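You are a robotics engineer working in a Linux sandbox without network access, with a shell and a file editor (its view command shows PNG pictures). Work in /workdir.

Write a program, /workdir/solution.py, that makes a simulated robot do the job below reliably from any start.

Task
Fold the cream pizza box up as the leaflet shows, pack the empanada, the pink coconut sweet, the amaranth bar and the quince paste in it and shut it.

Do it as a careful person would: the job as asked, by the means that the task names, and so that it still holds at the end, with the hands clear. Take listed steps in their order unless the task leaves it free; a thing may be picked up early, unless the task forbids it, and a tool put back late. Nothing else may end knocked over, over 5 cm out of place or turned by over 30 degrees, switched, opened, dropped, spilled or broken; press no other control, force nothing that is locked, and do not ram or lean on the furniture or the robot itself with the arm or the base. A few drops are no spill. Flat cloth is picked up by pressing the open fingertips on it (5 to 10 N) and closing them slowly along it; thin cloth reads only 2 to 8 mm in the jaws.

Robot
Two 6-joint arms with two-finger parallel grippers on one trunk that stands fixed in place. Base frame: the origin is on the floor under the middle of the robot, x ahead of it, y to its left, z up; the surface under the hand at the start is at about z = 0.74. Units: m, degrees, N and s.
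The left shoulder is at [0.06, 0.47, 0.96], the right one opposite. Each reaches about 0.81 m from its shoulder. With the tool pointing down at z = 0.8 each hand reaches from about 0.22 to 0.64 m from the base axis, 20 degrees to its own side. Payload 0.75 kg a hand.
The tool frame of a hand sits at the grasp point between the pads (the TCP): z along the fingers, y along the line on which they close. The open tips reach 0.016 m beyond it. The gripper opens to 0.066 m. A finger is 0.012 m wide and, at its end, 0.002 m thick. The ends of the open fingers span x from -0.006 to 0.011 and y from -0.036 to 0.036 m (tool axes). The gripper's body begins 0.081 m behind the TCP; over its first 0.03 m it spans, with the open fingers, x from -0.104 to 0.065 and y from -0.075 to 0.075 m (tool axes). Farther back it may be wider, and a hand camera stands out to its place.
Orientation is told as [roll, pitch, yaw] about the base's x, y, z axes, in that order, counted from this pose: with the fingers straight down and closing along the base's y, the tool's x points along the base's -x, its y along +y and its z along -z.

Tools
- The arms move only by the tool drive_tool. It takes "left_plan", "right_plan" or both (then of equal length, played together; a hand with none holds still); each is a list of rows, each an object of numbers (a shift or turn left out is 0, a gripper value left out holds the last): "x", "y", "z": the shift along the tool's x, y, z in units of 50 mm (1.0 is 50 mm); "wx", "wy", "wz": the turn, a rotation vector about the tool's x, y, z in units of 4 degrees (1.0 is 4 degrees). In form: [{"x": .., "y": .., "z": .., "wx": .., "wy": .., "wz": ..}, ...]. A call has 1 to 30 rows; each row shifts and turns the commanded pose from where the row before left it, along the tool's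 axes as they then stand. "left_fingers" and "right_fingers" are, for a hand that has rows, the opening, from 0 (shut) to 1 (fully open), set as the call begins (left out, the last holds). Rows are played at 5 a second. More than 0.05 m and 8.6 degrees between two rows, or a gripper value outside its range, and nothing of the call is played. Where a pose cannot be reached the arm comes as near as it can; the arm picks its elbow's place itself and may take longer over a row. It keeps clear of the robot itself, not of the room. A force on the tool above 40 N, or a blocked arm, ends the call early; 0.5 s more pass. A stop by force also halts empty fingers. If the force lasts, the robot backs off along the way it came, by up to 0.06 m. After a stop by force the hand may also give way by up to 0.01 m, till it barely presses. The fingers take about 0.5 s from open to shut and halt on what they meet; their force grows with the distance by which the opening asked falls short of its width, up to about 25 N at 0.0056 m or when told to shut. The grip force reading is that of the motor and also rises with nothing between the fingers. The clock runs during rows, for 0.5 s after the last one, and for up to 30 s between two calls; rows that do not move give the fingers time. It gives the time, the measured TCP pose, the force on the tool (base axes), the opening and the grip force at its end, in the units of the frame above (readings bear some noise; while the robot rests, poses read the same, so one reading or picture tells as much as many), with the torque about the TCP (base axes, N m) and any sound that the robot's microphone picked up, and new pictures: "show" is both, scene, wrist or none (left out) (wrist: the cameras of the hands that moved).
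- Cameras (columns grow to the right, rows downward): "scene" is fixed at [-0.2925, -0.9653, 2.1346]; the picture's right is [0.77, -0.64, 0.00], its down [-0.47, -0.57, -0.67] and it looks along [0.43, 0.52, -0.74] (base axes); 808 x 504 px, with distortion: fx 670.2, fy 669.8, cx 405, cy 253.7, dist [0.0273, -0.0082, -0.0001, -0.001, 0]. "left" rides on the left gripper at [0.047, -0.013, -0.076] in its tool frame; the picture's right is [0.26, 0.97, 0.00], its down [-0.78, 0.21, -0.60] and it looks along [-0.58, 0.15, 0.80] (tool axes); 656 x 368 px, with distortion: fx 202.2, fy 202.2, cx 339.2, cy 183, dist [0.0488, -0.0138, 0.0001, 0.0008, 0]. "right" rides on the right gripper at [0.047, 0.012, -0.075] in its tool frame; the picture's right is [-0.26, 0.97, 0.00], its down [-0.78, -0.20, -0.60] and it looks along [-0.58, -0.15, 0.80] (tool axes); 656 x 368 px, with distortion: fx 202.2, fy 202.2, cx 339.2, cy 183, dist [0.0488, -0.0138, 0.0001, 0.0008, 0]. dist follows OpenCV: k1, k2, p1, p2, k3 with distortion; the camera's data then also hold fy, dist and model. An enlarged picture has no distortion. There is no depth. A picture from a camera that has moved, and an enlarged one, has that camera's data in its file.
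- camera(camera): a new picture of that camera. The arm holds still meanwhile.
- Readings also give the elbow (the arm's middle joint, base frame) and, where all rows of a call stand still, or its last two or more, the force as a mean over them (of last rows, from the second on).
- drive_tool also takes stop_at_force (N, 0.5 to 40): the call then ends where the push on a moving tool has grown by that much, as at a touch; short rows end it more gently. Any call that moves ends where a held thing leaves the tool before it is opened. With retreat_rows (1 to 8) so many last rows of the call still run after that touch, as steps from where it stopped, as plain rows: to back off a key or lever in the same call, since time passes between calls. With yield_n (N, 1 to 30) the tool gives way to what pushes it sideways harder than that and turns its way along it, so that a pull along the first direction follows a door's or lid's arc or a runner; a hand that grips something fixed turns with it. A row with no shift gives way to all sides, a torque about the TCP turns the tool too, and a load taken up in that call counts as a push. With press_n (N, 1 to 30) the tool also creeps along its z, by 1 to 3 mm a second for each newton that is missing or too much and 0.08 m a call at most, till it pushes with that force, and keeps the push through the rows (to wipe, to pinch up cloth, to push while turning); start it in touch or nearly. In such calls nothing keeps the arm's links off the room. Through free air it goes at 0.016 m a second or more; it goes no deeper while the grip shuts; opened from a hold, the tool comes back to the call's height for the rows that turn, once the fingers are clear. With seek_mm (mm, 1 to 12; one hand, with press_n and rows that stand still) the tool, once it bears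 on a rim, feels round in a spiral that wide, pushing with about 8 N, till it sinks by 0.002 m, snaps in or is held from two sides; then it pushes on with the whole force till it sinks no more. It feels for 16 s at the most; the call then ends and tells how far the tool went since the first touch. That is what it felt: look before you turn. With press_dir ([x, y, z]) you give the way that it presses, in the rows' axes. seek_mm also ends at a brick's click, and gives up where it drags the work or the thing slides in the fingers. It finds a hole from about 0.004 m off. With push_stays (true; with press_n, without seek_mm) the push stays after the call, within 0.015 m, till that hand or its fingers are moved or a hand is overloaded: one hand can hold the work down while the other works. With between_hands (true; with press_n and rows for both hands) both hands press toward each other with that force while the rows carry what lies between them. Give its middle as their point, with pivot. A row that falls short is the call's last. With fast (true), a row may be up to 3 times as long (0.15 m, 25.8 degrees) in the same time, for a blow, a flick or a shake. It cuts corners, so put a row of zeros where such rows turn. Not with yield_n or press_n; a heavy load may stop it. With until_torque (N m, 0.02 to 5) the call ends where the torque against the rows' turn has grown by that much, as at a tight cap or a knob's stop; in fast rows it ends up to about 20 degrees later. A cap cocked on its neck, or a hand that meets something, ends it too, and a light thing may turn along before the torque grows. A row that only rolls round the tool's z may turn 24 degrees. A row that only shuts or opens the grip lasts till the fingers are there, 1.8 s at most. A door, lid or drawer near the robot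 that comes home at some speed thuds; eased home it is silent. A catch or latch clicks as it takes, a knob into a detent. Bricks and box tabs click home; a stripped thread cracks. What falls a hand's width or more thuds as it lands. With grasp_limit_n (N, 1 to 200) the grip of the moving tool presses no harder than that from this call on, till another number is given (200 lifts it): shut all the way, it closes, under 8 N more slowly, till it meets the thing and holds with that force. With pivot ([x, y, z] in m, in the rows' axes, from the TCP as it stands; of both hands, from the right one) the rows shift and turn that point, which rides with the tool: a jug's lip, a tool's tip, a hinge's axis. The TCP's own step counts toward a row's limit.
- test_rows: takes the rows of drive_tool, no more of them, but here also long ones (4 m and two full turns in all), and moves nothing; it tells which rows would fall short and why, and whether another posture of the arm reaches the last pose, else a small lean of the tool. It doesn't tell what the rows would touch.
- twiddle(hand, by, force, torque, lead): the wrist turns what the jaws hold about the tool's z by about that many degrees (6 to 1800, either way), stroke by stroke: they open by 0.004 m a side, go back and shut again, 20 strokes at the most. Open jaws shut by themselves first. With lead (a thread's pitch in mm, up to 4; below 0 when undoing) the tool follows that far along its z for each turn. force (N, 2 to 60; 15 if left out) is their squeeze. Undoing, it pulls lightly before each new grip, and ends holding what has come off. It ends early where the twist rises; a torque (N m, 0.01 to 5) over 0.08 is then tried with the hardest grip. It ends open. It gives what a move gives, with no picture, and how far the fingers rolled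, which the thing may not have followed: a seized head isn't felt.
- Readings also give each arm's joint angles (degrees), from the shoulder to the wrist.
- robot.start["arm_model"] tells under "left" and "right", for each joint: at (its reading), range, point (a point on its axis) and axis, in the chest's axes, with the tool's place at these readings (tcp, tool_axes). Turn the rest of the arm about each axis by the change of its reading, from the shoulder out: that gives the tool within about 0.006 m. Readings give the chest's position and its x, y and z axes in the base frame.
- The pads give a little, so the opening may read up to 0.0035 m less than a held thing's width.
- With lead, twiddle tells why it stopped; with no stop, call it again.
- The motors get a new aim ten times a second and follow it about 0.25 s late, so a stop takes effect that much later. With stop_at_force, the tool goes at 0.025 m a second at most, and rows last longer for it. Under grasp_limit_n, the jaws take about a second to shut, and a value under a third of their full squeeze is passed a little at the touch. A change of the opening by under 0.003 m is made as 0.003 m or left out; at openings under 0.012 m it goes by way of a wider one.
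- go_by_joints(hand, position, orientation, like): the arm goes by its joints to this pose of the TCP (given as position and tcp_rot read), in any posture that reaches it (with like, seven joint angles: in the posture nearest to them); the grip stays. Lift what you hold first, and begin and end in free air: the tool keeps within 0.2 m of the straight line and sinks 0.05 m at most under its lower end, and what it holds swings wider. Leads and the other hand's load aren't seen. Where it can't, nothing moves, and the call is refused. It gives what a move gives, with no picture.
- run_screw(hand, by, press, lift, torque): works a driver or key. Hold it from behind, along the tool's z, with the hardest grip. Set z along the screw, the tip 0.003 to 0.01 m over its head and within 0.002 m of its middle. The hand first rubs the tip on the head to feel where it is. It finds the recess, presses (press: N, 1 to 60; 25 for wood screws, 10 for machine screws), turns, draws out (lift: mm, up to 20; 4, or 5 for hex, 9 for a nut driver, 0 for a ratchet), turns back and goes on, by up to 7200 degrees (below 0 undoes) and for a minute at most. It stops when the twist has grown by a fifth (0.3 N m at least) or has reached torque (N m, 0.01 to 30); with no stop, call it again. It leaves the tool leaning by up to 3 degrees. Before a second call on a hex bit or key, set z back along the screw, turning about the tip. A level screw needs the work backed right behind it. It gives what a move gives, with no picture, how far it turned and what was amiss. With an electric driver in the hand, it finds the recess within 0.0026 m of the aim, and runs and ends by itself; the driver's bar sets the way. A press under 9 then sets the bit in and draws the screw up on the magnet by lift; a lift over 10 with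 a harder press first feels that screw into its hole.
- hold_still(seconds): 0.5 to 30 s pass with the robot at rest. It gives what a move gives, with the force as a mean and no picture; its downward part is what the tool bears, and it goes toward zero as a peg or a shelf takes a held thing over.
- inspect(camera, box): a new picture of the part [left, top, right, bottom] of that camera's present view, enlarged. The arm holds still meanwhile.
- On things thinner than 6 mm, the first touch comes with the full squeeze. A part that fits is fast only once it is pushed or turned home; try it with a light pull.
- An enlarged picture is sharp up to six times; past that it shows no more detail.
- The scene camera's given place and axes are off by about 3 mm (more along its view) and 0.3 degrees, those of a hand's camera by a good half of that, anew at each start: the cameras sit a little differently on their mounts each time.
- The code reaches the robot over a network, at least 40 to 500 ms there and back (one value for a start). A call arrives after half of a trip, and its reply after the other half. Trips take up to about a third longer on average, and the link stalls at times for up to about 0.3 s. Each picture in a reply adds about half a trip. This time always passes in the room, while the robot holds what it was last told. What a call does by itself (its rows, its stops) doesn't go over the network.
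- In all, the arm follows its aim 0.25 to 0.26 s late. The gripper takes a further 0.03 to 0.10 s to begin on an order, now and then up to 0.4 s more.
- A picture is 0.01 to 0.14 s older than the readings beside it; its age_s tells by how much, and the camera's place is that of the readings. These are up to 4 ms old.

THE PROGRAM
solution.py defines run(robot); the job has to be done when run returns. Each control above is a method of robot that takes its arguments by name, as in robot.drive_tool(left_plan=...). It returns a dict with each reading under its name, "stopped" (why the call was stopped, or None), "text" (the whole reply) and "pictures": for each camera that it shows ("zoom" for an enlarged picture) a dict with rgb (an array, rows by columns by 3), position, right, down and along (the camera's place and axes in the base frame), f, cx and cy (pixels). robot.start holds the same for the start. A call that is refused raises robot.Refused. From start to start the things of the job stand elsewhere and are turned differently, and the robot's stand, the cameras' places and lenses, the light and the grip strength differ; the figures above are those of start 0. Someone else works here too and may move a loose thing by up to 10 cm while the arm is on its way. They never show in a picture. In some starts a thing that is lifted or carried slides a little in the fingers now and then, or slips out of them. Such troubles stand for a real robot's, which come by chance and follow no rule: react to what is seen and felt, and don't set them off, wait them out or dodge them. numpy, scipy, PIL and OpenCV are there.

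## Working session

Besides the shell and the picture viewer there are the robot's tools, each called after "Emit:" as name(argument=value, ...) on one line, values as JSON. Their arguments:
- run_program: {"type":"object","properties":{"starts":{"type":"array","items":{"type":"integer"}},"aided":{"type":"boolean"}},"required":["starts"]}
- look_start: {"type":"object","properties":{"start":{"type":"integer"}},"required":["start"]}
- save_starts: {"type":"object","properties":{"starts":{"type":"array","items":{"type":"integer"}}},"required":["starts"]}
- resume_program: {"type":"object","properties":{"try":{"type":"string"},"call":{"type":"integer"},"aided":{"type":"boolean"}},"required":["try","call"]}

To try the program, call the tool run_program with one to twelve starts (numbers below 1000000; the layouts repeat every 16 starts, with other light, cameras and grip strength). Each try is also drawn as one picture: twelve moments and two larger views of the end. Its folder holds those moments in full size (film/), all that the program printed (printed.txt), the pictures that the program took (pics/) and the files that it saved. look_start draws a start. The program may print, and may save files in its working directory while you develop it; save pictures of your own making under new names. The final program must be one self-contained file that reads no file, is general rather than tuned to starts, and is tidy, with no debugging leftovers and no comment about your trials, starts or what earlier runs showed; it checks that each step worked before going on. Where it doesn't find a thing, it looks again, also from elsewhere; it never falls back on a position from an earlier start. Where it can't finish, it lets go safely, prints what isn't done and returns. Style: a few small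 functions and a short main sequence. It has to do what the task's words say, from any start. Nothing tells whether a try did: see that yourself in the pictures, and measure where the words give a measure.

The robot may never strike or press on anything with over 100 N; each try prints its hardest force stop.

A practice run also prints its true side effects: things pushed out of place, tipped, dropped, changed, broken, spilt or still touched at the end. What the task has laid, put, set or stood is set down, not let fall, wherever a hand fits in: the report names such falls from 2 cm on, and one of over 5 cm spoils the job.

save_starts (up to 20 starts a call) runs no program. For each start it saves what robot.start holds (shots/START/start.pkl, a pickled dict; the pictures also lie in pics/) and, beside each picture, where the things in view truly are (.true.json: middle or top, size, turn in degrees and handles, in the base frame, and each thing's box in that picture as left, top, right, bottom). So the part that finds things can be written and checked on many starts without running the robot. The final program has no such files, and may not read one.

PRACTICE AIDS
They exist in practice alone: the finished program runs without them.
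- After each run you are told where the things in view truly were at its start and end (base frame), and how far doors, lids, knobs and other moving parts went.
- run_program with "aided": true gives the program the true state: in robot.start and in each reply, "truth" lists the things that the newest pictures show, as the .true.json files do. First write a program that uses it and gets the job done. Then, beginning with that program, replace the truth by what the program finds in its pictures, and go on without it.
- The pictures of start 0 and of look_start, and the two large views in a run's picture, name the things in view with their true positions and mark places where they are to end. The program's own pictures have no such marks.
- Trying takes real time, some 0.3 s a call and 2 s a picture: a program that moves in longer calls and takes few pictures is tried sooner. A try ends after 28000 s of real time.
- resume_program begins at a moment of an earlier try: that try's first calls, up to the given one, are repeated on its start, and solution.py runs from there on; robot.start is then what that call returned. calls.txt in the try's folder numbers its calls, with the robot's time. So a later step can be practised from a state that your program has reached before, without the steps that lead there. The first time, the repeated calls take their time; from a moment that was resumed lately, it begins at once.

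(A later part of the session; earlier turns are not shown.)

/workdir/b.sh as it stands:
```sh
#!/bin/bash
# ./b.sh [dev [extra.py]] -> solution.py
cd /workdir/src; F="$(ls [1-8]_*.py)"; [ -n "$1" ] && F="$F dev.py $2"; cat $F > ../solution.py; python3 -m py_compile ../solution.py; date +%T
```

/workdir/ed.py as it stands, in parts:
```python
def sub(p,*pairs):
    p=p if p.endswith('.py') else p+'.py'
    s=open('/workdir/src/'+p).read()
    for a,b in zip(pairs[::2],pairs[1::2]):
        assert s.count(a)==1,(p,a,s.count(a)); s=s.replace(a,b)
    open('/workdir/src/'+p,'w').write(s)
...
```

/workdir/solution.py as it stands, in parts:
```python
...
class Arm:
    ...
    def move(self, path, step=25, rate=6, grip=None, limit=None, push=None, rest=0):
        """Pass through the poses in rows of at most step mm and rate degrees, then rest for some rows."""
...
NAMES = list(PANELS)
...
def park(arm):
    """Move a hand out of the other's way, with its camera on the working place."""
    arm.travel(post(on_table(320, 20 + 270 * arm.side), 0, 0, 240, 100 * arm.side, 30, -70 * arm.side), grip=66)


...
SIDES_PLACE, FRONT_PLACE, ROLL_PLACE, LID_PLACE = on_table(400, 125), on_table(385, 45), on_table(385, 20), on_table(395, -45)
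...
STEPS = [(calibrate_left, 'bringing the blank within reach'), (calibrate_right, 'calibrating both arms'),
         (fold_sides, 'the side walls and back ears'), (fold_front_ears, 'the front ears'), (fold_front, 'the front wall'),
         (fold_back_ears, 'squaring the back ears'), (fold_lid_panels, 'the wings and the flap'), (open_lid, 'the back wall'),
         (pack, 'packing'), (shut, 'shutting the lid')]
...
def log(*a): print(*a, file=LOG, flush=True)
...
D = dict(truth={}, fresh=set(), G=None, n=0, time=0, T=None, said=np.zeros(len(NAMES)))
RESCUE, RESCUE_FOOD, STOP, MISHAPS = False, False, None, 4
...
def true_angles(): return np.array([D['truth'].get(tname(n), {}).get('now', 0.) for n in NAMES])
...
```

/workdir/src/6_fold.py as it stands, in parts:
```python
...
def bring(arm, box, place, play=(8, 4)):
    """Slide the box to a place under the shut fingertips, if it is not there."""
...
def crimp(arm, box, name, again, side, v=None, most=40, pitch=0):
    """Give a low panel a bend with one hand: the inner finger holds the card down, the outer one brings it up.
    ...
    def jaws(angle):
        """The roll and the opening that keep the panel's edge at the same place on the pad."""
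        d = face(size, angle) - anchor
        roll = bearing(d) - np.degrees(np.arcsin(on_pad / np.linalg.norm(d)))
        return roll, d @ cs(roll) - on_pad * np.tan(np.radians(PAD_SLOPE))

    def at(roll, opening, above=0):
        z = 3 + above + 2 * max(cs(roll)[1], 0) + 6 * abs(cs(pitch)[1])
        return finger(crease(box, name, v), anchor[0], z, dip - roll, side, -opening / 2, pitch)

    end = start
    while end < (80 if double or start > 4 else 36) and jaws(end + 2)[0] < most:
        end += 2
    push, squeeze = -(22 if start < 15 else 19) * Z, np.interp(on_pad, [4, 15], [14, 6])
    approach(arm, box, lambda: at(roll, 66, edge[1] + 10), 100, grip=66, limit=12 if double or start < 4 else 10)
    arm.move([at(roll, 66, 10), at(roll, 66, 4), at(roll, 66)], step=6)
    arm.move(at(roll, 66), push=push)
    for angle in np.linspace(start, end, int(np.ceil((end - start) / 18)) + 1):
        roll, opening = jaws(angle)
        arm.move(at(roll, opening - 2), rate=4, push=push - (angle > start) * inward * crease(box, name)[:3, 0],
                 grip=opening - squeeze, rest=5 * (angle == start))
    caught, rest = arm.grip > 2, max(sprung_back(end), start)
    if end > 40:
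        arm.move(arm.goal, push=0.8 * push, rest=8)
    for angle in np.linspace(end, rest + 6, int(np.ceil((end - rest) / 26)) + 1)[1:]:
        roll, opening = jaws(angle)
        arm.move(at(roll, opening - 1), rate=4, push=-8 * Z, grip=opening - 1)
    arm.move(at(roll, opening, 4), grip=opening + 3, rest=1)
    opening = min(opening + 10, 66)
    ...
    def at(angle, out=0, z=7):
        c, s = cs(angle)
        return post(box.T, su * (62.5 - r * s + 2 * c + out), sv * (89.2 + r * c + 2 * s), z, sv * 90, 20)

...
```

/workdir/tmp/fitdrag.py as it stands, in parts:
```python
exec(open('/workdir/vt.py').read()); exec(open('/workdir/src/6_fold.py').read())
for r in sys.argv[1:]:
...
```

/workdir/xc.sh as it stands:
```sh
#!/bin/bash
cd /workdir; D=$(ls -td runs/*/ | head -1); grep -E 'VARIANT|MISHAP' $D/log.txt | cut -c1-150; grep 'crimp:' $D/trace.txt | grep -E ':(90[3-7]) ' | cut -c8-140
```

Emit:
resume_program(try="083_start209", call=516, aided=true)

```text
start 209: the program ran to its end; ended at 944 s after 53 calls; force stops 0; side effects: none; picture: runs/085_start209/film.png
truly, at the start (base frame, m): cream pizza box middle [0.428, 0.063, 0.741], turned 1.0 degrees; empanada middle [0.444, -0.359, 0.759], turned -163.0 degrees; cream pizza box inside top [0.428, 0.065, 0.743], turned 1.0 degrees; pink coconut sweet middle [0.413, -0.279, 0.759], turned 107.0 degrees; amaranth bar middle [0.512, -0.249, 0.758], turned -167.0 degrees; quince paste middle [0.542, -0.328, 0.758], turned -159.0 degrees; sweets board middle [0.478, -0.303, 0.744], turned 107.0 degrees; cream pizza box left side middle [0.322, 0.062, 0.741], turned to 0.0 degrees (shut 90.0, open 0.0); cream pizza box left front ear middle [0.323, -0.05, 0.741], turned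 to -0.0 degrees (shut 90.0, open 0.0); cream pizza box front wall middle [0.429, -0.048, 0.741], turned to -0.0 degrees (shut 90.0, open 0.0); cream pizza box wall top middle [0.429, -0.076, 0.741], turned to -0.0 degrees (shut 90.0, open 0.0); cream pizza box left back ear middle [0.321, 0.173, 0.741], turned to 0.0 degrees (shut 90.0, open 0.0); cream pizza box inner wall middle [0.43, -0.103, 0.741], turned to 0.0 degrees (shut 90.0, open 0.0); cream pizza box back wall middle [0.427, 0.175, 0.741], turned to -0.0 degrees (shut 90.0, open 0.0); cream pizza box right side middle [0.534, 0.065, 0.741], turned to 0.0 degrees (shut 90.0, open 0.0); cream pizza box right front ear middle [0.535, -0.048, 0.741], turned to -0.0 degrees (shut 90.0, open 0.0)
truly, at the end (base frame, m): cream pizza box middle [0.398, -0.056, 0.742], turned 0.0 degrees; empanada middle [0.444, -0.359, 0.759], turned -163.0 degrees; cream pizza box inside top [0.398, -0.054, 0.743], turned 0.0 degrees; pink coconut sweet middle [0.413, -0.279, 0.759], turned 107.0 degrees; amaranth bar middle [0.512, -0.249, 0.758], turned -167.0 degrees; quince paste middle [0.542, -0.328, 0.758], turned -159.0 degrees; cream pizza box lid middle [0.398, 0.161, 0.741], turned to 0.0 degrees (shut 90.0, open 0.0); cream pizza box lid flap middle [0.399, 0.262, 0.745], turned to 9.8 degrees (shut 90.0, open 0.0); cream pizza box right lid wing middle [0.494, 0.164, 0.745], turned to 10.9 degrees (shut 90.0, open 0.0); cream pizza box left lid wing middle [0.303, 0.165, 0.743], turned to 6.0 degrees (shut 90.0, open 0.0); cream pizza box back wall middle [0.398, 0.055, 0.742], turned to -0.0 degrees (shut 90.0, open 0.0); cream pizza box right back ear middle [0.453, 0.028, 0.766], turned to 88.2 degrees (shut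 90.0, open 0.0); cream pizza box left back ear middle [0.344, 0.027, 0.766], turned to 89.6 degrees (shut 90.0, open 0.0); cream pizza box wall top middle [0.398, -0.14, 0.791], turned to 87.2 degrees (shut 90.0, open 0.0); cream pizza box right side middle [0.48, -0.056, 0.766], turned to 89.3 degrees (shut 90.0, open 0.0); cream pizza box left side middle [0.316, -0.056, 0.766], turned to 89.2 degrees (shut 90.0, open 0.0)
truly, parts that move: cream pizza box left side turns from 90 (shut) to 0 (open) degrees: 0 at the start, 0 to 89.2 on the way, 89.2 at the end; cream pizza box left front ear turns from 90 (shut) to 0 (open) degrees: -0 at the start, -0 to 89.6 on the way, 89.6 at the end; cream pizza box front wall turns from 90 (shut) to 0 (open) degrees: -0 at the start, -0 to 89.4 on the way, 89.4 at the end; cream pizza box wall top turns from 90 (shut) to 0 (open) degrees: -0 at the start, -0 to 87.2 on the way, 87.2 at the end; cream pizza box left back ear turns from 90 (shut) to 0 (open) degrees: 0 at the start, 0 to 89.7 on the way, 89.6 at the end; cream pizza box inner wall turns from 90 (shut) to 0 (open) degrees: 0 at the start, 0 to 0 on the way, 0 at the end; cream pizza box back wall turns from 90 (shut) to 0 (open) degrees: -0 at the start, -0.1 to -0 on the way, -0 at the end; cream pizza box right side turns from 90 (shut) to 0 (open) degrees: 0 at the start, 0 to 89.3 on the way, 89.3 at the end
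```

```bash
cd /workdir && ./xc.sh
```

```text
VARIANT left wing (0.3, 5) 6.0
VARIANT right wing (0.3, 5) 10.9
VARIANT flap (0.3, 5) 9.8
crimp:WL:904 l6 +[-62,241,2.8] -[-118,241,0.3] w55.4 g13 F[-12,10,21] |F|26/3  
crimp:WL:904 l3 +[-62,241,3.1] -[-116,242,7.4] w54.2 g12 F[-14,7,17] |F|23/4 WL10 box400,-42,-0 
crimp:WL:904 l3 +[-63,241,3.4] -[-114,241,14.5] w53.1 g10 F[-14,6,17] |F|23/3 WL19 box401,-42,-0 
crimp:WL:904 l3 +[-64,241,3.9] -[-107,241,19.3] w45.5 g0 F[-13,5,13] |F|19/3 WL6 
crimp:WR:904 l6 +[119,238,0.6] -[59,239,3.4] w60.0 g10 F[19,-10,15] |F|26/3  box402,-41,0 
crimp:WR:904 l4 +[117,238,10.7] -[60,239,3.6] w58.0 g13 F[20,-7,18] |F|28/2 WR14 box397,-40,1 
crimp:WR:904 l4 +[111,238,22.8] -[58,239,3.9] w56.0 g13 F[12,-4,19] |F|23/2 WR32 
crimp:LF:904 l6 +[-2,338,0.7] -[-2,281,3.3] w56.8 g12 F[-12,11,22] |F|28/1  box398,-39,0 
crimp:LF:904 l3 +[-2,336,11.1] -[-2,282,3.4] w54.5 g11 F[-8,13,19] |F|24/1 LF15 box400,-48,0 
crimp:LF:904 l4 +[-3,333,21.3] -[-3,285,4.2] w50.2 g6 F[-7,15,18] |F|25/2 LF29 box399,-51,0 
```

```bash
cd /workdir && cp tmp/src_081/6_fold.py src/6_fold.py && cat > tmp/e.py <<'EOF'
from ed import *
sub('6_fold.py',
 """    for angle in np.linspace(start, end, int(np.ceil((end - start) / 18)) + 1):
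        roll, opening = jaws(angle)
        arm.move(at(roll, opening - 2), rate=4, push=push, grip=opening - squeeze, rest=5 * (angle == start))
""",
 """    for angle in [start, *np.linspace(start + 1.5, end, 4)]:
        roll, opening = jaws(angle)
        arm.move(at(roll, opening - 2), rate=4, push=push, grip=opening - squeeze, rest=5 * (angle < start + 2))
""")
EOF
PYTHONPATH=. python3 tmp/e.py
cat > src/x_crimp.py <<'EOF'

def trial(left, box, panels):
    for name, side, v in panels:
        box.working = [name]
        for k in range(3):
            crimp(left, box, name, k, side, v); log('VARIANT', name, k, true_angles()[NAMES.index(name)])
            if true_angles()[NAMES.index(name)] > 4: break
def fold_lid_panels(left, right, box):
    if not D.get('ready'):
        bring(left, box, LID_PLACE)
        park(right)
    trial(left, box, (('right wing', 1, 240), ('flap', 1, None), ('left wing', -1, 240)))
def fold_sides(left, right, box):
    bring(left, box, SIDES_PLACE)
    park(right)
    trial(left, box, (('right side', 1, 55), ('left side', -1, 30)))
    bring(left, box, LID_PLACE)
    trial(left, box, (('right wing', 1, 240), ('flap', 1, None), ('left wing', -1, 240)))
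    raise StopIteration
STEPS[6] = (fold_lid_panels, ''); STEPS[2] = (fold_sides, ''); STOP, MISHAPS = 'fold_lid_panels', 0
EOF
./b.sh dev x_crimp.py; grep -n 'rest=5 \* ' solution.py | cut -c1-60; sed -i 's/90\[3-7\]/90[2-4]/' xc.sh
```

```text
09:58:56
902:        arm.move(at(roll, opening - 2), rate=4, push=pus
```

Emit:
resume_program(try="083_start209", call=516, aided=true)

```text
start 209: the program ran to its end; ended at 956 s after 58 calls; force stops 0; side effects: none; picture: runs/086_start209/film.png
truly, at the start (base frame, m): cream pizza box middle [0.428, 0.063, 0.741], turned 1.0 degrees; empanada middle [0.444, -0.359, 0.759], turned -163.0 degrees; cream pizza box inside top [0.428, 0.065, 0.743], turned 1.0 degrees; pink coconut sweet middle [0.413, -0.279, 0.759], turned 107.0 degrees; amaranth bar middle [0.512, -0.249, 0.758], turned -167.0 degrees; quince paste middle [0.542, -0.328, 0.758], turned -159.0 degrees; sweets board middle [0.478, -0.303, 0.744], turned 107.0 degrees; cream pizza box left side middle [0.322, 0.062, 0.741], turned to 0.0 degrees (shut 90.0, open 0.0); cream pizza box left front ear middle [0.323, -0.05, 0.741], turned to -0.0 degrees (shut 90.0, open 0.0); cream pizza box front wall middle [0.429, -0.048, 0.741], turned to -0.0 degrees (shut 90.0, open 0.0); cream pizza box wall top middle [0.429, -0.076, 0.741], turned to -0.0 degrees (shut 90.0, open 0.0); cream pizza box left back ear middle [0.321, 0.173, 0.741], turned to 0.0 degrees (shut 90.0, open 0.0); cream pizza box inner wall middle [0.43, -0.103, 0.741], turned to 0.0 degrees (shut 90.0, open 0.0); cream pizza box back wall middle [0.427, 0.175, 0.741], turned to -0.0 degrees (shut 90.0, open 0.0); cream pizza box right side middle [0.534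, 0.065, 0.741], turned to 0.0 degrees (shut 90.0, open 0.0); cream pizza box right front ear middle [0.535, -0.048, 0.741], turned to -0.0 degrees (shut 90.0, open 0.0)
truly, at the end (base frame, m): cream pizza box middle [0.396, -0.049, 0.742], turned 0.0 degrees; empanada middle [0.444, -0.359, 0.759], turned -163.0 degrees; cream pizza box inside top [0.396, -0.048, 0.743], turned 0.0 degrees; pink coconut sweet middle [0.413, -0.279, 0.759], turned 107.0 degrees; amaranth bar middle [0.512, -0.249, 0.758], turned -167.0 degrees; quince paste middle [0.542, -0.328, 0.758], turned -159.0 degrees; cream pizza box lid middle [0.397, 0.168, 0.741], turned to 0.0 degrees (shut 90.0, open 0.0); cream pizza box lid flap middle [0.398, 0.269, 0.745], turned to 11.3 degrees (shut 90.0, open 0.0); cream pizza box left lid wing middle [0.302, 0.172, 0.745], turned to 10.4 degrees (shut 90.0, open 0.0); cream pizza box right lid wing middle [0.493, 0.171, 0.745], turned to 12.1 degrees (shut 90.0, open 0.0); cream pizza box back wall middle [0.397, 0.062, 0.742], turned to -0.0 degrees (shut 90.0, open 0.0); cream pizza box left back ear middle [0.342, 0.034, 0.766], turned to 89.6 degrees (shut 90.0, open 0.0); cream pizza box right back ear middle [0.451, 0.034, 0.766], turned to 88.2 degrees (shut 90.0, open 0.0); cream pizza box wall top middle [0.395, -0.133, 0.791], turned to 87.2 degrees (shut 90.0, open 0.0); cream pizza box left side middle [0.314, -0.049, 0.766], turned to 89.2 degrees (shut 90.0, open 0.0); cream pizza box right side middle [0.478, -0.05, 0.766], turned to 89.3 degrees (shut 90.0, open 0.0)
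truly, parts that move: cream pizza box left side turns from 90 (shut) to 0 (open) degrees: 0 at the start, 0 to 89.2 on the way, 89.2 at the end; cream pizza box left front ear turns from 90 (shut) to 0 (open) degrees: -0 at the start, -0 to 89.6 on the way, 89.6 at the end; cream pizza box front wall turns from 90 (shut) to 0 (open) degrees: -0 at the start, -0 to 89.4 on the way, 89.4 at the end; cream pizza box wall top turns from 90 (shut) to 0 (open) degrees: -0 at the start, -0 to 87.2 on the way, 87.2 at the end; cream pizza box left back ear turns from 90 (shut) to 0 (open) degrees: 0 at the start, 0 to 89.7 on the way, 89.6 at the end; cream pizza box inner wall turns from 90 (shut) to 0 (open) degrees: 0 at the start, 0 to 0 on the way, 0 at the end; cream pizza box back wall turns from 90 (shut) to 0 (open) degrees: -0 at the start, -0.1 to -0 on the way, -0 at the end; cream pizza box right side turns from 90 (shut) to 0 (open) degrees: 0 at the start, 0 to 89.3 on the way, 89.3 at the end
```

```bash
cd /workdir && ./xc.sh
```

```text
VARIANT right wing 0 12.1
VARIANT flap 0 11.3
VARIANT left wing 0 10.4
crimp:WR:902 l6 +[117,240,0.3] -[56,240,3.1] w61.2 g12 F[18,-9,17] |F|26/3  
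crimp:WR:902 l6 +[117,240,1.0] -[56,240,3.1] w60.9 g12 F[18,-9,15] |F|25/3  
crimp:WR:902 l2 +[118,240,8.8] -[58,240,3.7] w60.3 g11 F[18,-9,15] |F|25/3 WR11 box395,-40,0 
crimp:WR:902 l2 +[114,241,16.3] -[56,241,3.5] w59.4 g11 F[16,-9,16] |F|25/3 WR23 
crimp:WR:902 l2 +[112,240,23.6] -[57,240,3.7] w57.7 g10 F[16,-9,15] |F|24/3 WR34 
crimp:LF:902 l6 +[-3,337,0.8] -[-3,281,3.4] w56.5 g13 F[-6,10,23] |F|26/2  box394,-39,0 
crimp:LF:902 l6 +[-3,337,1.6] -[-3,281,3.4] w56.3 g12 F[-10,11,20] |F|25/2 LF1 
crimp:LF:902 l2 +[-2,337,8.8] -[-2,281,3.3] w55.7 g12 F[-9,11,20] |F|24/3 LF12 
crimp:LF:902 l2 +[-2,335,16.1] -[-2,281,3.3] w55.1 g12 F[-11,13,22] |F|27/2 LF23 
crimp:LF:902 l2 +[-3,332,21.9] -[-3,287,4.0] w49.0 g9 F[-9,14,19] |F|25/1 LF31 box394,-40,0 
crimp:WL:902 l6 +[-61,240,2.9] -[-117,240,0.2] w55.7 g10 F[-11,6,19] |F|22/1  
crimp:WL:902 l6 +[-61,240,3.3] -[-117,241,1.8] w55.7 g10 F[-9,7,18] |F|21/1 WL2 
crimp:WL:902 l2 +[-61,240,3.3] -[-116,240,8.8] w55.4 g11 F[-11,7,18] |F|22/1 WL12 
crimp:WL:902 l2 +[-61,240,3.4] -[-114,240,16.0] w54.5 g12 F[-12,8,19] |F|24/2 WL22 
crimp:WL:902 l2 +[-65,239,3.8] -[-105,239,19.4] w42.9 g0 F[-4,1,15] |F|15/1 WL10 
```

Emit:
run_program(starts=[204,208,211,222,149,96,91,145,57,63], aided=true)

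```text
start 204: the program ran to its end; ended at 394 s after 243 calls; force stops 0; side effects: none; picture: runs/087_start204/film.png
truly, at the start (base frame, m): cream pizza box middle [0.461, 0.041, 0.741], turned -8.0 degrees; empanada middle [0.463, -0.394, 0.759], turned -104.0 degrees; cream pizza box inside top [0.461, 0.043, 0.743], turned -8.0 degrees; pink coconut sweet middle [0.377, -0.381, 0.759], turned 166.0 degrees; amaranth bar middle [0.401, -0.281, 0.758], turned -108.0 degrees; quince paste middle [0.484, -0.294, 0.758], turned -100.0 degrees; cream pizza box left front ear middle [0.341, -0.056, 0.741], turned to -0.0 degrees (shut 90.0, open 0.0); cream pizza box left side middle [0.355, 0.055, 0.741], turned to 0.0 degrees (shut 90.0, open 0.0); sweets board middle [0.431, -0.337, 0.744], turned 166.0 degrees; cream pizza box front wall middle [0.446, -0.069, 0.741], turned to -0.0 degrees (shut 90.0, open 0.0); cream pizza box wall top middle [0.442, -0.097, 0.741], turned to -0.0 degrees (shut 90.0, open 0.0); cream pizza box inner wall middle [0.438, -0.124, 0.741], turned to 0.0 degrees (shut 90.0, open 0.0); cream pizza box left back ear middle [0.37, 0.165, 0.741], turned to 0.0 degrees (shut 90.0, open 0.0); cream pizza box back wall middle [0.475, 0.151, 0.741], turned to -0.0 degrees (shut 90.0, open 0.0); cream pizza box right front ear middle [0.551, -0.084, 0.741], turned to -0.0 degrees (shut 90.0, open 0.0); cream pizza box right side middle [0.566, 0.027, 0.741], turned to 0.0 degrees (shut 90.0, open 0.0)
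truly, at the end (base frame, m): cream pizza box middle [0.384, -0.046, 0.742], turned 2.0 degrees; empanada middle [0.466, -0.404, 0.759], turned -100.0 degrees; cream pizza box inside top [0.384, -0.044, 0.743], turned 2.0 degrees; pink coconut sweet middle [0.38, -0.396, 0.759], turned 170.0 degrees; amaranth bar middle [0.397, -0.295, 0.758], turned -104.0 degrees; quince paste middle [0.481, -0.302, 0.758], turned -96.0 degrees; cream pizza box lid middle [0.377, 0.171, 0.741], turned to 0.0 degrees (shut 90.0, open 0.0); cream pizza box lid flap middle [0.374, 0.272, 0.746], turned to 11.8 degrees (shut 90.0, open 0.0); cream pizza box left lid wing middle [0.282, 0.171, 0.745], turned to 12.0 degrees (shut 90.0, open 0.0); cream pizza box right lid wing middle [0.473, 0.177, 0.745], turned to 11.8 degrees (shut 90.0, open 0.0); cream pizza box back wall middle [0.381, 0.065, 0.742], turned to -0.0 degrees (shut 90.0, open 0.0); cream pizza box left back ear middle [0.275, 0.061, 0.747], turned to 0.0 degrees (shut 90.0, open 0.0); cream pizza box right back ear middle [0.486, 0.068, 0.747], turned to 0.1 degrees (shut 90.0, open 0.0); cream pizza box left front ear middle [0.282, -0.162, 0.747], turned to 0.0 degrees (shut 90.0, open 0.0); cream pizza box left side middle [0.278, -0.049, 0.747], turned to 12.2 degrees (shut 90.0, open 0.0); cream pizza box inner wall middle [0.389, -0.213, 0.742], turned to -0.0 degrees (shut 90.0, open 0.0)
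truly, parts that move: cream pizza box left front ear turns from 90 (shut) to 0 (open) degrees: -0 at the start, -0 to -0 on the way, 0 at the end; cream pizza box left side turns from 90 (shut) to 0 (open) degrees: 0 at the start, 0 to 33.7 on the way, 12.2 at the end; cream pizza box front wall turns from 90 (shut) to 0 (open) degrees: -0 at the start, -0 to 0.1 on the way, 0.1 at the end; cream pizza box wall top turns from 90 (shut) to 0 (open) degrees: -0 at the start, -0 to -0 on the way, -0 at the end; cream pizza box inner wall turns from 90 (shut) to 0 (open) degrees: 0 at the start, 0 to 0 on the way, -0 at the end; cream pizza box left back ear turns from 90 (shut) to 0 (open) degrees: 0 at the start, 0 to 0 on the way, 0 at the end; cream pizza box back wall turns from 90 (shut) to 0 (open) degrees: -0 at the start, -0.1 to 0.1 on the way, -0 at the end; cream pizza box right front ear turns from 90 (shut) to 0 (open) degrees: -0 at the start, -0 to -0 on the way, 0 at the end

start 208: the program ran to its end; ended at 384 s after 239 calls; force stops 0; side effects: none; picture: runs/087_start208/film.png
truly, at the start (base frame, m): cream pizza box middle [0.457, 0.025, 0.741], turned -22.0 degrees; empanada middle [0.49, -0.38, 0.759], turned -95.0 degrees; cream pizza box inside top [0.458, 0.026, 0.743], turned -22.0 degrees; pink coconut sweet middle [0.404, -0.38, 0.759], turned 175.0 degrees; amaranth bar middle [0.413, -0.277, 0.758], turned -99.0 degrees; quince paste middle [0.497, -0.278, 0.758], turned -91.0 degrees; cream pizza box left side middle [0.359, 0.065, 0.741], turned to 0.0 degrees (shut 90.0, open 0.0); cream pizza box left front ear middle [0.317, -0.039, 0.741], turned to -0.0 degrees (shut 90.0, open 0.0); sweets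 board middle [0.45, -0.329, 0.744], turned 175.0 degrees; cream pizza box front wall middle [0.415, -0.078, 0.741], turned to -0.0 degrees (shut 90.0, open 0.0); cream pizza box wall top middle [0.404, -0.104, 0.741], turned to -0.0 degrees (shut 90.0, open 0.0); cream pizza box inner wall middle [0.394, -0.129, 0.741], turned to 0.0 degrees (shut 90.0, open 0.0); cream pizza box left back ear middle [0.402, 0.167, 0.741], turned to 0.0 degrees (shut 90.0, open 0.0); cream pizza box back wall middle [0.5, 0.128, 0.741], turned to -0.0 degrees (shut 90.0, open 0.0); cream pizza box right side middle [0.556, -0.016, 0.741], turned to 0.0 degrees (shut 90.0, open 0.0); cream pizza box right front ear middle [0.513, -0.12, 0.741], turned to -0.0 degrees (shut 90.0, open 0.0)
truly, at the end (base frame, m): cream pizza box middle [0.402, -0.038, 0.742], turned 1.0 degrees; empanada middle [0.493, -0.385, 0.759], turned -93.0 degrees; cream pizza box inside top [0.402, -0.037, 0.743], turned 1.0 degrees; pink coconut sweet middle [0.406, -0.388, 0.759], turned 177.0 degrees; amaranth bar middle [0.412, -0.285, 0.758], turned -97.0 degrees; quince paste middle [0.496, -0.283, 0.758], turned -89.0 degrees; cream pizza box lid middle [0.399, 0.179, 0.741], turned to 0.0 degrees (shut 90.0, open 0.0); cream pizza box lid flap middle [0.398, 0.28, 0.746], turned to 11.7 degrees (shut 90.0, open 0.0); cream pizza box left lid wing middle [0.303, 0.181, 0.746], turned to 12.6 degrees (shut 90.0, open 0.0); cream pizza box right lid wing middle [0.495, 0.184, 0.745], turned to 10.2 degrees (shut 90.0, open 0.0); cream pizza box back wall middle [0.401, 0.073, 0.742], turned to -0.0 degrees (shut 90.0, open 0.0); cream pizza box left back ear middle [0.295, 0.071, 0.747], turned to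 0.0 degrees (shut 90.0, open 0.0); cream pizza box right back ear middle [0.506, 0.074, 0.746], turned to 0.0 degrees (shut 90.0, open 0.0); cream pizza box left front ear middle [0.298, -0.152, 0.747], turned to 0.0 degrees (shut 90.0, open 0.0); cream pizza box inner wall middle [0.405, -0.205, 0.742], turned to -0.0 degrees (shut 90.0, open 0.0); cream pizza box left side middle [0.297, -0.04, 0.747], turned to 11.8 degrees (shut 90.0, open 0.0)
truly, parts that move: cream pizza box left side turns from 90 (shut) to 0 (open) degrees: 0 at the start, 0 to 33.6 on the way, 11.8 at the end; cream pizza box left front ear turns from 90 (shut) to 0 (open) degrees: -0 at the start, -0 to -0 on the way, 0 at the end; cream pizza box front wall turns from 90 (shut) to 0 (open) degrees: -0 at the start, -0 to 0.1 on the way, 0.1 at the end; cream pizza box wall top turns from 90 (shut) to 0 (open) degrees: -0 at the start, -0 to -0 on the way, 0 at the end; cream pizza box inner wall turns from 90 (shut) to 0 (open) degrees: 0 at the start, 0 to 0 on the way, -0 at the end; cream pizza box left back ear turns from 90 (shut) to 0 (open) degrees: 0 at the start, 0 to 0 on the way, 0 at the end; cream pizza box back wall turns from 90 (shut) to 0 (open) degrees: -0 at the start, -0.1 to 0.1 on the way, -0 at the end; cream pizza box right side turns from 90 (shut) to 0 (open) degrees: 0 at the start, 0 to 31.1 on the way, 10.9 at the end

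start 211: the program ran to its end; ended at 427 s after 296 calls; force stops 0; side effects: none; picture: runs/087_start211/film.png
truly, at the start (base frame, m): cream pizza box middle [0.431, 0.072, 0.741], turned 29.0 degrees; empanada middle [0.427, -0.345, 0.759], turned -157.0 degrees; cream pizza box inside top [0.43, 0.074, 0.743], turned 29.0 degrees; pink coconut sweet middle [0.387, -0.268, 0.759], turned 113.0 degrees; amaranth bar middle [0.482, -0.228, 0.758], turned -161.0 degrees; quince paste middle [0.521, -0.303, 0.758], turned -153.0 degrees; sweets board middle [0.454, -0.285, 0.744], turned 113.0 degrees; cream pizza box left side middle [0.338, 0.021, 0.741], turned to 0.0 degrees (shut 90.0, open 0.0); cream pizza box left back ear middle [0.285, 0.118, 0.741], turned to 0.0 degrees (shut 90.0, open 0.0); cream pizza box back wall middle [0.377, 0.17, 0.741], turned to -0.0 degrees (shut 90.0, open 0.0); cream pizza box left front ear middle [0.393, -0.078, 0.741], turned to -0.0 degrees (shut 90.0, open 0.0); cream pizza box front wall middle [0.485, -0.025, 0.741], turned to -0.0 degrees (shut 90.0, open 0.0); cream pizza box wall top middle [0.498, -0.05, 0.741], turned to -0.0 degrees (shut 90.0, open 0.0); cream pizza box right side middle [0.524, 0.124, 0.741], turned to 0.0 degrees (shut 90.0, open 0.0); cream pizza box left lid wing middle [0.24, 0.219, 0.741], turned to 0.0 degrees (shut 90.0, open 0.0); cream pizza box inner wall middle [0.512, -0.074, 0.741], turned to 0.0 degrees (shut 90.0, open 0.0)
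truly, at the end (base frame, m): cream pizza box middle [0.391, -0.05, 0.742], turned 1.0 degrees; empanada middle [0.423, -0.379, 0.759], turned -169.0 degrees; cream pizza box inside top [0.391, -0.048, 0.743], turned 1.0 degrees; pink coconut sweet middle [0.398, -0.296, 0.759], turned 101.0 degrees; amaranth bar middle [0.498, -0.275, 0.758], turned -172.0 degrees; quince paste middle [0.523, -0.355, 0.758], turned -164.0 degrees; cream pizza box lid middle [0.388, 0.168, 0.741], turned to 0.0 degrees (shut 90.0, open 0.0); cream pizza box lid flap middle [0.386, 0.269, 0.745], turned to 9.2 degrees (shut 90.0, open 0.0); cream pizza box left lid wing middle [0.292, 0.169, 0.745], turned to 11.6 degrees (shut 90.0, open 0.0); cream pizza box right lid wing middle [0.483, 0.172, 0.745], turned to 10.7 degrees (shut 90.0, open 0.0); cream pizza box back wall middle [0.389, 0.062, 0.742], turned to -0.0 degrees (shut 90.0, open 0.0); cream pizza box left back ear middle [0.284, 0.059, 0.746], turned to 0.0 degrees (shut 90.0, open 0.0); cream pizza box right back ear middle [0.495, 0.063, 0.746], turned to 0.0 degrees (shut 90.0, open 0.0); cream pizza box left front ear middle [0.288, -0.164, 0.746], turned to 0.0 degrees (shut 90.0, open 0.0); cream pizza box inner wall middle [0.394, -0.216, 0.742], turned to -0.0 degrees (shut 90.0, open 0.0); cream pizza box left side middle [0.286, -0.051, 0.746], turned to 11.1 degrees (shut 90.0, open 0.0)
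truly, parts that move: cream pizza box left side turns from 90 (shut) to 0 (open) degrees: 0 at the start, 0 to 33.8 on the way, 11.1 at the end; cream pizza box left back ear turns from 90 (shut) to 0 (open) degrees: 0 at the start, 0 to 0 on the way, 0 at the end; cream pizza box back wall turns from 90 (shut) to 0 (open) degrees: -0 at the start, -0.1 to 0.1 on the way, -0 at the end; cream pizza box left front ear turns from 90 (shut) to 0 (open) degrees: -0 at the start, -0 to -0 on the way, 0 at the end; cream pizza box front wall turns from 90 (shut) to 0 (open) degrees: -0 at the start, -0 to 0.1 on the way, 0 at the end; cream pizza box wall top turns from 90 (shut) to 0 (open) degrees: -0 at the start, -0.1 to -0 on the way, -0 at the end; cream pizza box right side turns from 90 (shut) to 0 (open) degrees: 0 at the start, 0 to 23.9 on the way, 11.1 at the end; cream pizza box left lid wing turns from 90 (shut) to 0 (open) degrees: 0 at the start, 0 to 33.6 on the way, 11.6 at the end

start 222: the program ran to its end; ended at 375 s after 239 calls; force stops 1, the hardest at 42 N; side effects: sweet box lid is still touched; picture: runs/087_start222/film.png
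truly, at the start (base frame, m): cream pizza box middle [0.423, 0.105, 0.741], turned -15.0 degrees; empanada middle [0.554, -0.321, 0.759], turned -60.0 degrees; cream pizza box inside top [0.423, 0.107, 0.743], turned -15.0 degrees; pink coconut sweet middle [0.482, -0.37, 0.759], turned -150.0 degrees; amaranth bar middle [0.432, -0.28, 0.758], turned -64.0 degrees; quince paste middle [0.501, -0.233, 0.758], turned -56.0 degrees; cream pizza box left front ear middle [0.291, 0.025, 0.741], turned to -0.0 degrees (shut 90.0, open 0.0); cream pizza box left side middle [0.321, 0.133, 0.741], turned to 0.0 degrees (shut 90.0, open 0.0); cream pizza box front wall middle [0.394, -0.002, 0.741], turned to -0.0 degrees (shut 90.0, open 0.0); cream pizza box wall top middle [0.386, -0.029, 0.741], turned to -0.0 degrees (shut 90.0, open 0.0); cream pizza box inner wall middle [0.379, -0.056, 0.741], turned to 0.0 degrees (shut 90.0, open 0.0); cream pizza box right front ear middle [0.496, -0.031, 0.741], turned to -0.0 degrees (shut 90.0, open 0.0); cream pizza box left back ear middle [0.35, 0.24, 0.741], turned to 0.0 degrees (shut 90.0, open 0.0); cream pizza box right side middle [0.525, 0.077, 0.741], turned to 0.0 degrees (shut 90.0, open 0.0); cream pizza box back wall middle [0.452, 0.212, 0.741], turned to -0.0 degrees (shut 90.0, open 0.0); sweets board middle [0.492, -0.301, 0.744], turned -150.0 degrees
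truly, at the end (base frame, m): cream pizza box middle [0.38, -0.041, 0.742], turned 1.0 degrees; empanada middle [0.562, -0.34, 0.759], turned -60.0 degrees; cream pizza box inside top [0.38, -0.039, 0.743], turned 1.0 degrees; pink coconut sweet middle [0.49, -0.389, 0.759], turned -150.0 degrees; amaranth bar middle [0.439, -0.3, 0.758], turned -64.0 degrees; quince paste middle [0.508, -0.252, 0.758], turned -56.0 degrees; cream pizza box left lid wing middle [0.281, 0.178, 0.745], turned to 11.0 degrees (shut 90.0, open 0.0); cream pizza box lid middle [0.377, 0.176, 0.741], turned to 0.0 degrees (shut 90.0, open 0.0); cream pizza box lid flap middle [0.376, 0.277, 0.746], turned to 12.2 degrees (shut 90.0, open 0.0); cream pizza box left back ear middle [0.273, 0.068, 0.745], turned to 0.0 degrees (shut 90.0, open 0.0); cream pizza box back wall middle [0.379, 0.07, 0.742], turned to -0.0 degrees (shut 90.0, open 0.0); cream pizza box right lid wing middle [0.473, 0.181, 0.745], turned to 12.1 degrees (shut 90.0, open 0.0); cream pizza box right back ear middle [0.484, 0.071, 0.745], turned to 0.0 degrees (shut 90.0, open 0.0); cream pizza box left side middle [0.274, -0.043, 0.745], turned to 7.1 degrees (shut 90.0, open 0.0); cream pizza box inner wall middle [0.382, -0.208, 0.742], turned to 0.0 degrees (shut 90.0, open 0.0); cream pizza box left front ear middle [0.276, -0.155, 0.745], turned to 0.0 degrees (shut 90.0, open 0.0)
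truly, parts that move: cream pizza box left front ear turns from 90 (shut) to 0 (open) degrees: -0 at the start, -0 to -0 on the way, 0 at the end; cream pizza box left side turns from 90 (shut) to 0 (open) degrees: 0 at the start, 0 to 22.2 on the way, 7.1 at the end; cream pizza box front wall turns from 90 (shut) to 0 (open) degrees: -0 at the start, -0 to 0.1 on the way, 0 at the end; cream pizza box wall top turns from 90 (shut) to 0 (open) degrees: -0 at the start, -0 to 0.1 on the way, 0 at the end; cream pizza box inner wall turns from 90 (shut) to 0 (open) degrees: 0 at the start, 0 to 0.1 on the way, 0 at the end; cream pizza box right front ear turns from 90 (shut) to 0 (open) degrees: -0 at the start, -0 to -0 on the way, 0 at the end; cream pizza box left back ear turns from 90 (shut) to 0 (open) degrees: 0 at the start, 0 to 0 on the way, 0 at the end; cream pizza box right side turns from 90 (shut) to 0 (open) degrees: 0 at the start, 0 to 22.9 on the way, 8.4 at the end

start 149: the program ran to its end; ended at 506 s after 368 calls; force stops 0; side effects: none; picture: runs/087_start149/film.png
truly, at the start (base frame, m): cream pizza box middle [0.449, 0.079, 0.741], turned 15.0 degrees; empanada middle [0.457, -0.247, 0.759], turned 40.0 degrees; cream pizza box inside top [0.449, 0.081, 0.743], turned 15.0 degrees; pink coconut sweet middle [0.517, -0.309, 0.759], turned -50.0 degrees; amaranth bar middle [0.438, -0.375, 0.758], turned 36.0 degrees; quince paste middle [0.379, -0.314, 0.758], turned 44.0 degrees; cream pizza box left side middle [0.347, 0.051, 0.741], turned to 0.0 degrees (shut 90.0, open 0.0); cream pizza box left front ear middle [0.377, -0.057, 0.741], turned to -0.0 degrees (shut 90.0, open 0.0); cream pizza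 box left back ear middle [0.318, 0.158, 0.741], turned to 0.0 degrees (shut 90.0, open 0.0); cream pizza box front wall middle [0.479, -0.028, 0.741], turned to -0.0 degrees (shut 90.0, open 0.0); cream pizza box wall top middle [0.486, -0.055, 0.741], turned to -0.0 degrees (shut 90.0, open 0.0); cream pizza box back wall middle [0.42, 0.186, 0.741], turned to -0.0 degrees (shut 90.0, open 0.0); cream pizza box inner wall middle [0.493, -0.082, 0.741], turned to 0.0 degrees (shut 90.0, open 0.0); sweets board middle [0.448, -0.312, 0.744], turned -50.0 degrees; cream pizza box right side middle [0.552, 0.107, 0.741], turned to 0.0 degrees (shut 90.0, open 0.0); cream pizza box right front ear middle [0.581, -0.001, 0.741], turned to -0.0 degrees (shut 90.0, open 0.0)
truly, at the end (base frame, m): cream pizza box middle [0.419, -0.04, 0.742], turned 2.0 degrees; empanada middle [0.468, -0.291, 0.759], turned 26.0 degrees; cream pizza box inside top [0.419, -0.038, 0.743], turned 2.0 degrees; pink coconut sweet middle [0.513, -0.365, 0.759], turned -63.0 degrees; amaranth bar middle [0.421, -0.411, 0.758], turned 22.0 degrees; quince paste middle [0.377, -0.339, 0.758], turned 30.0 degrees; cream pizza box lid flap middle [0.407, 0.278, 0.741], turned to 0.0 degrees (shut 90.0, open 0.0); cream pizza box lid middle [0.411, 0.177, 0.741], turned to 0.0 degrees (shut 90.0, open 0.0); cream pizza box right lid wing middle [0.507, 0.184, 0.742], turned to 0.1 degrees (shut 90.0, open 0.0); cream pizza box left lid wing middle [0.315, 0.177, 0.742], turned to 0.1 degrees (shut 90.0, open 0.0); cream pizza box back wall middle [0.415, 0.071, 0.741], turned to -0.0 degrees (shut 90.0, open 0.0); cream pizza box right back ear middle [0.52, 0.074, 0.747], turned to 0.0 degrees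 (shut 90.0, open 0.0); cream pizza box left back ear middle [0.309, 0.067, 0.746], turned to 0.0 degrees (shut 90.0, open 0.0); cream pizza box left front ear middle [0.317, -0.156, 0.746], turned to 0.0 degrees (shut 90.0, open 0.0); cream pizza box inner wall middle [0.425, -0.207, 0.742], turned to -0.0 degrees (shut 90.0, open 0.0); cream pizza box wall top middle [0.424, -0.179, 0.742], turned to -0.0 degrees (shut 90.0, open 0.0)
truly, parts that move: cream pizza box left side turns from 90 (shut) to 0 (open) degrees: 0 at the start, 0 to 32.8 on the way, 10.9 at the end; cream pizza box left front ear turns from 90 (shut) to 0 (open) degrees: -0 at the start, -0 to -0 on the way, 0 at the end; cream pizza box left back ear turns from 90 (shut) to 0 (open) degrees: 0 at the start, 0 to 0 on the way, 0 at the end; cream pizza box front wall turns from 90 (shut) to 0 (open) degrees: -0 at the start, -0 to -0 on the way, 0 at the end; cream pizza box wall top turns from 90 (shut) to 0 (open) degrees: -0 at the start, -0 to -0 on the way, -0 at the end; cream pizza box back wall turns from 90 (shut) to 0 (open) degrees: -0 at the start, -0 to -0 on the way, -0 at the end; cream pizza box inner wall turns from 90 (shut) to 0 (open) degrees: 0 at the start, 0 to 0 on the way, -0 at the end; cream pizza box right side turns from 90 (shut) to 0 (open) degrees: 0 at the start, 0 to 35.7 on the way, 13.4 at the end

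start 96: the program ran to its end; ended at 484 s after 281 calls; force stops 0; side effects: none; picture: runs/087_start96/film.png
truly, at the start (base frame, m): cream pizza box middle [0.457, 0.025, 0.741], turned -22.0 degrees; empanada middle [0.49, -0.38, 0.759], turned -95.0 degrees; cream pizza box inside top [0.458, 0.026, 0.743], turned -22.0 degrees; pink coconut sweet middle [0.404, -0.38, 0.759], turned 175.0 degrees; amaranth bar middle [0.413, -0.277, 0.758], turned -99.0 degrees; quince paste middle [0.497, -0.278, 0.758], turned -91.0 degrees; cream pizza box left front ear middle [0.317, -0.039, 0.741], turned to -0.0 degrees (shut 90.0, open 0.0); cream pizza box left side middle [0.359, 0.065, 0.741], turned to 0.0 degrees (shut 90.0, open 0.0); cream pizza box front wall middle [0.415, -0.078, 0.741], turned to -0.0 degrees (shut 90.0, open 0.0); cream pizza box wall top middle [0.404, -0.104, 0.741], turned to -0.0 degrees (shut 90.0, open 0.0); cream pizza box inner wall middle [0.394, -0.129, 0.741], turned to 0.0 degrees (shut 90.0, open 0.0); sweets board middle [0.45, -0.329, 0.744], turned 175.0 degrees; cream pizza box left back ear middle [0.402, 0.167, 0.741], turned to 0.0 degrees (shut 90.0, open 0.0); cream pizza box right front ear middle [0.513, -0.12, 0.741], turned to -0.0 degrees (shut 90.0, open 0.0); cream pizza box back wall middle [0.5, 0.128, 0.741], turned to -0.0 degrees (shut 90.0, open 0.0); cream pizza box right side middle [0.556, -0.016, 0.741], turned to 0.0 degrees (shut 90.0, open 0.0)
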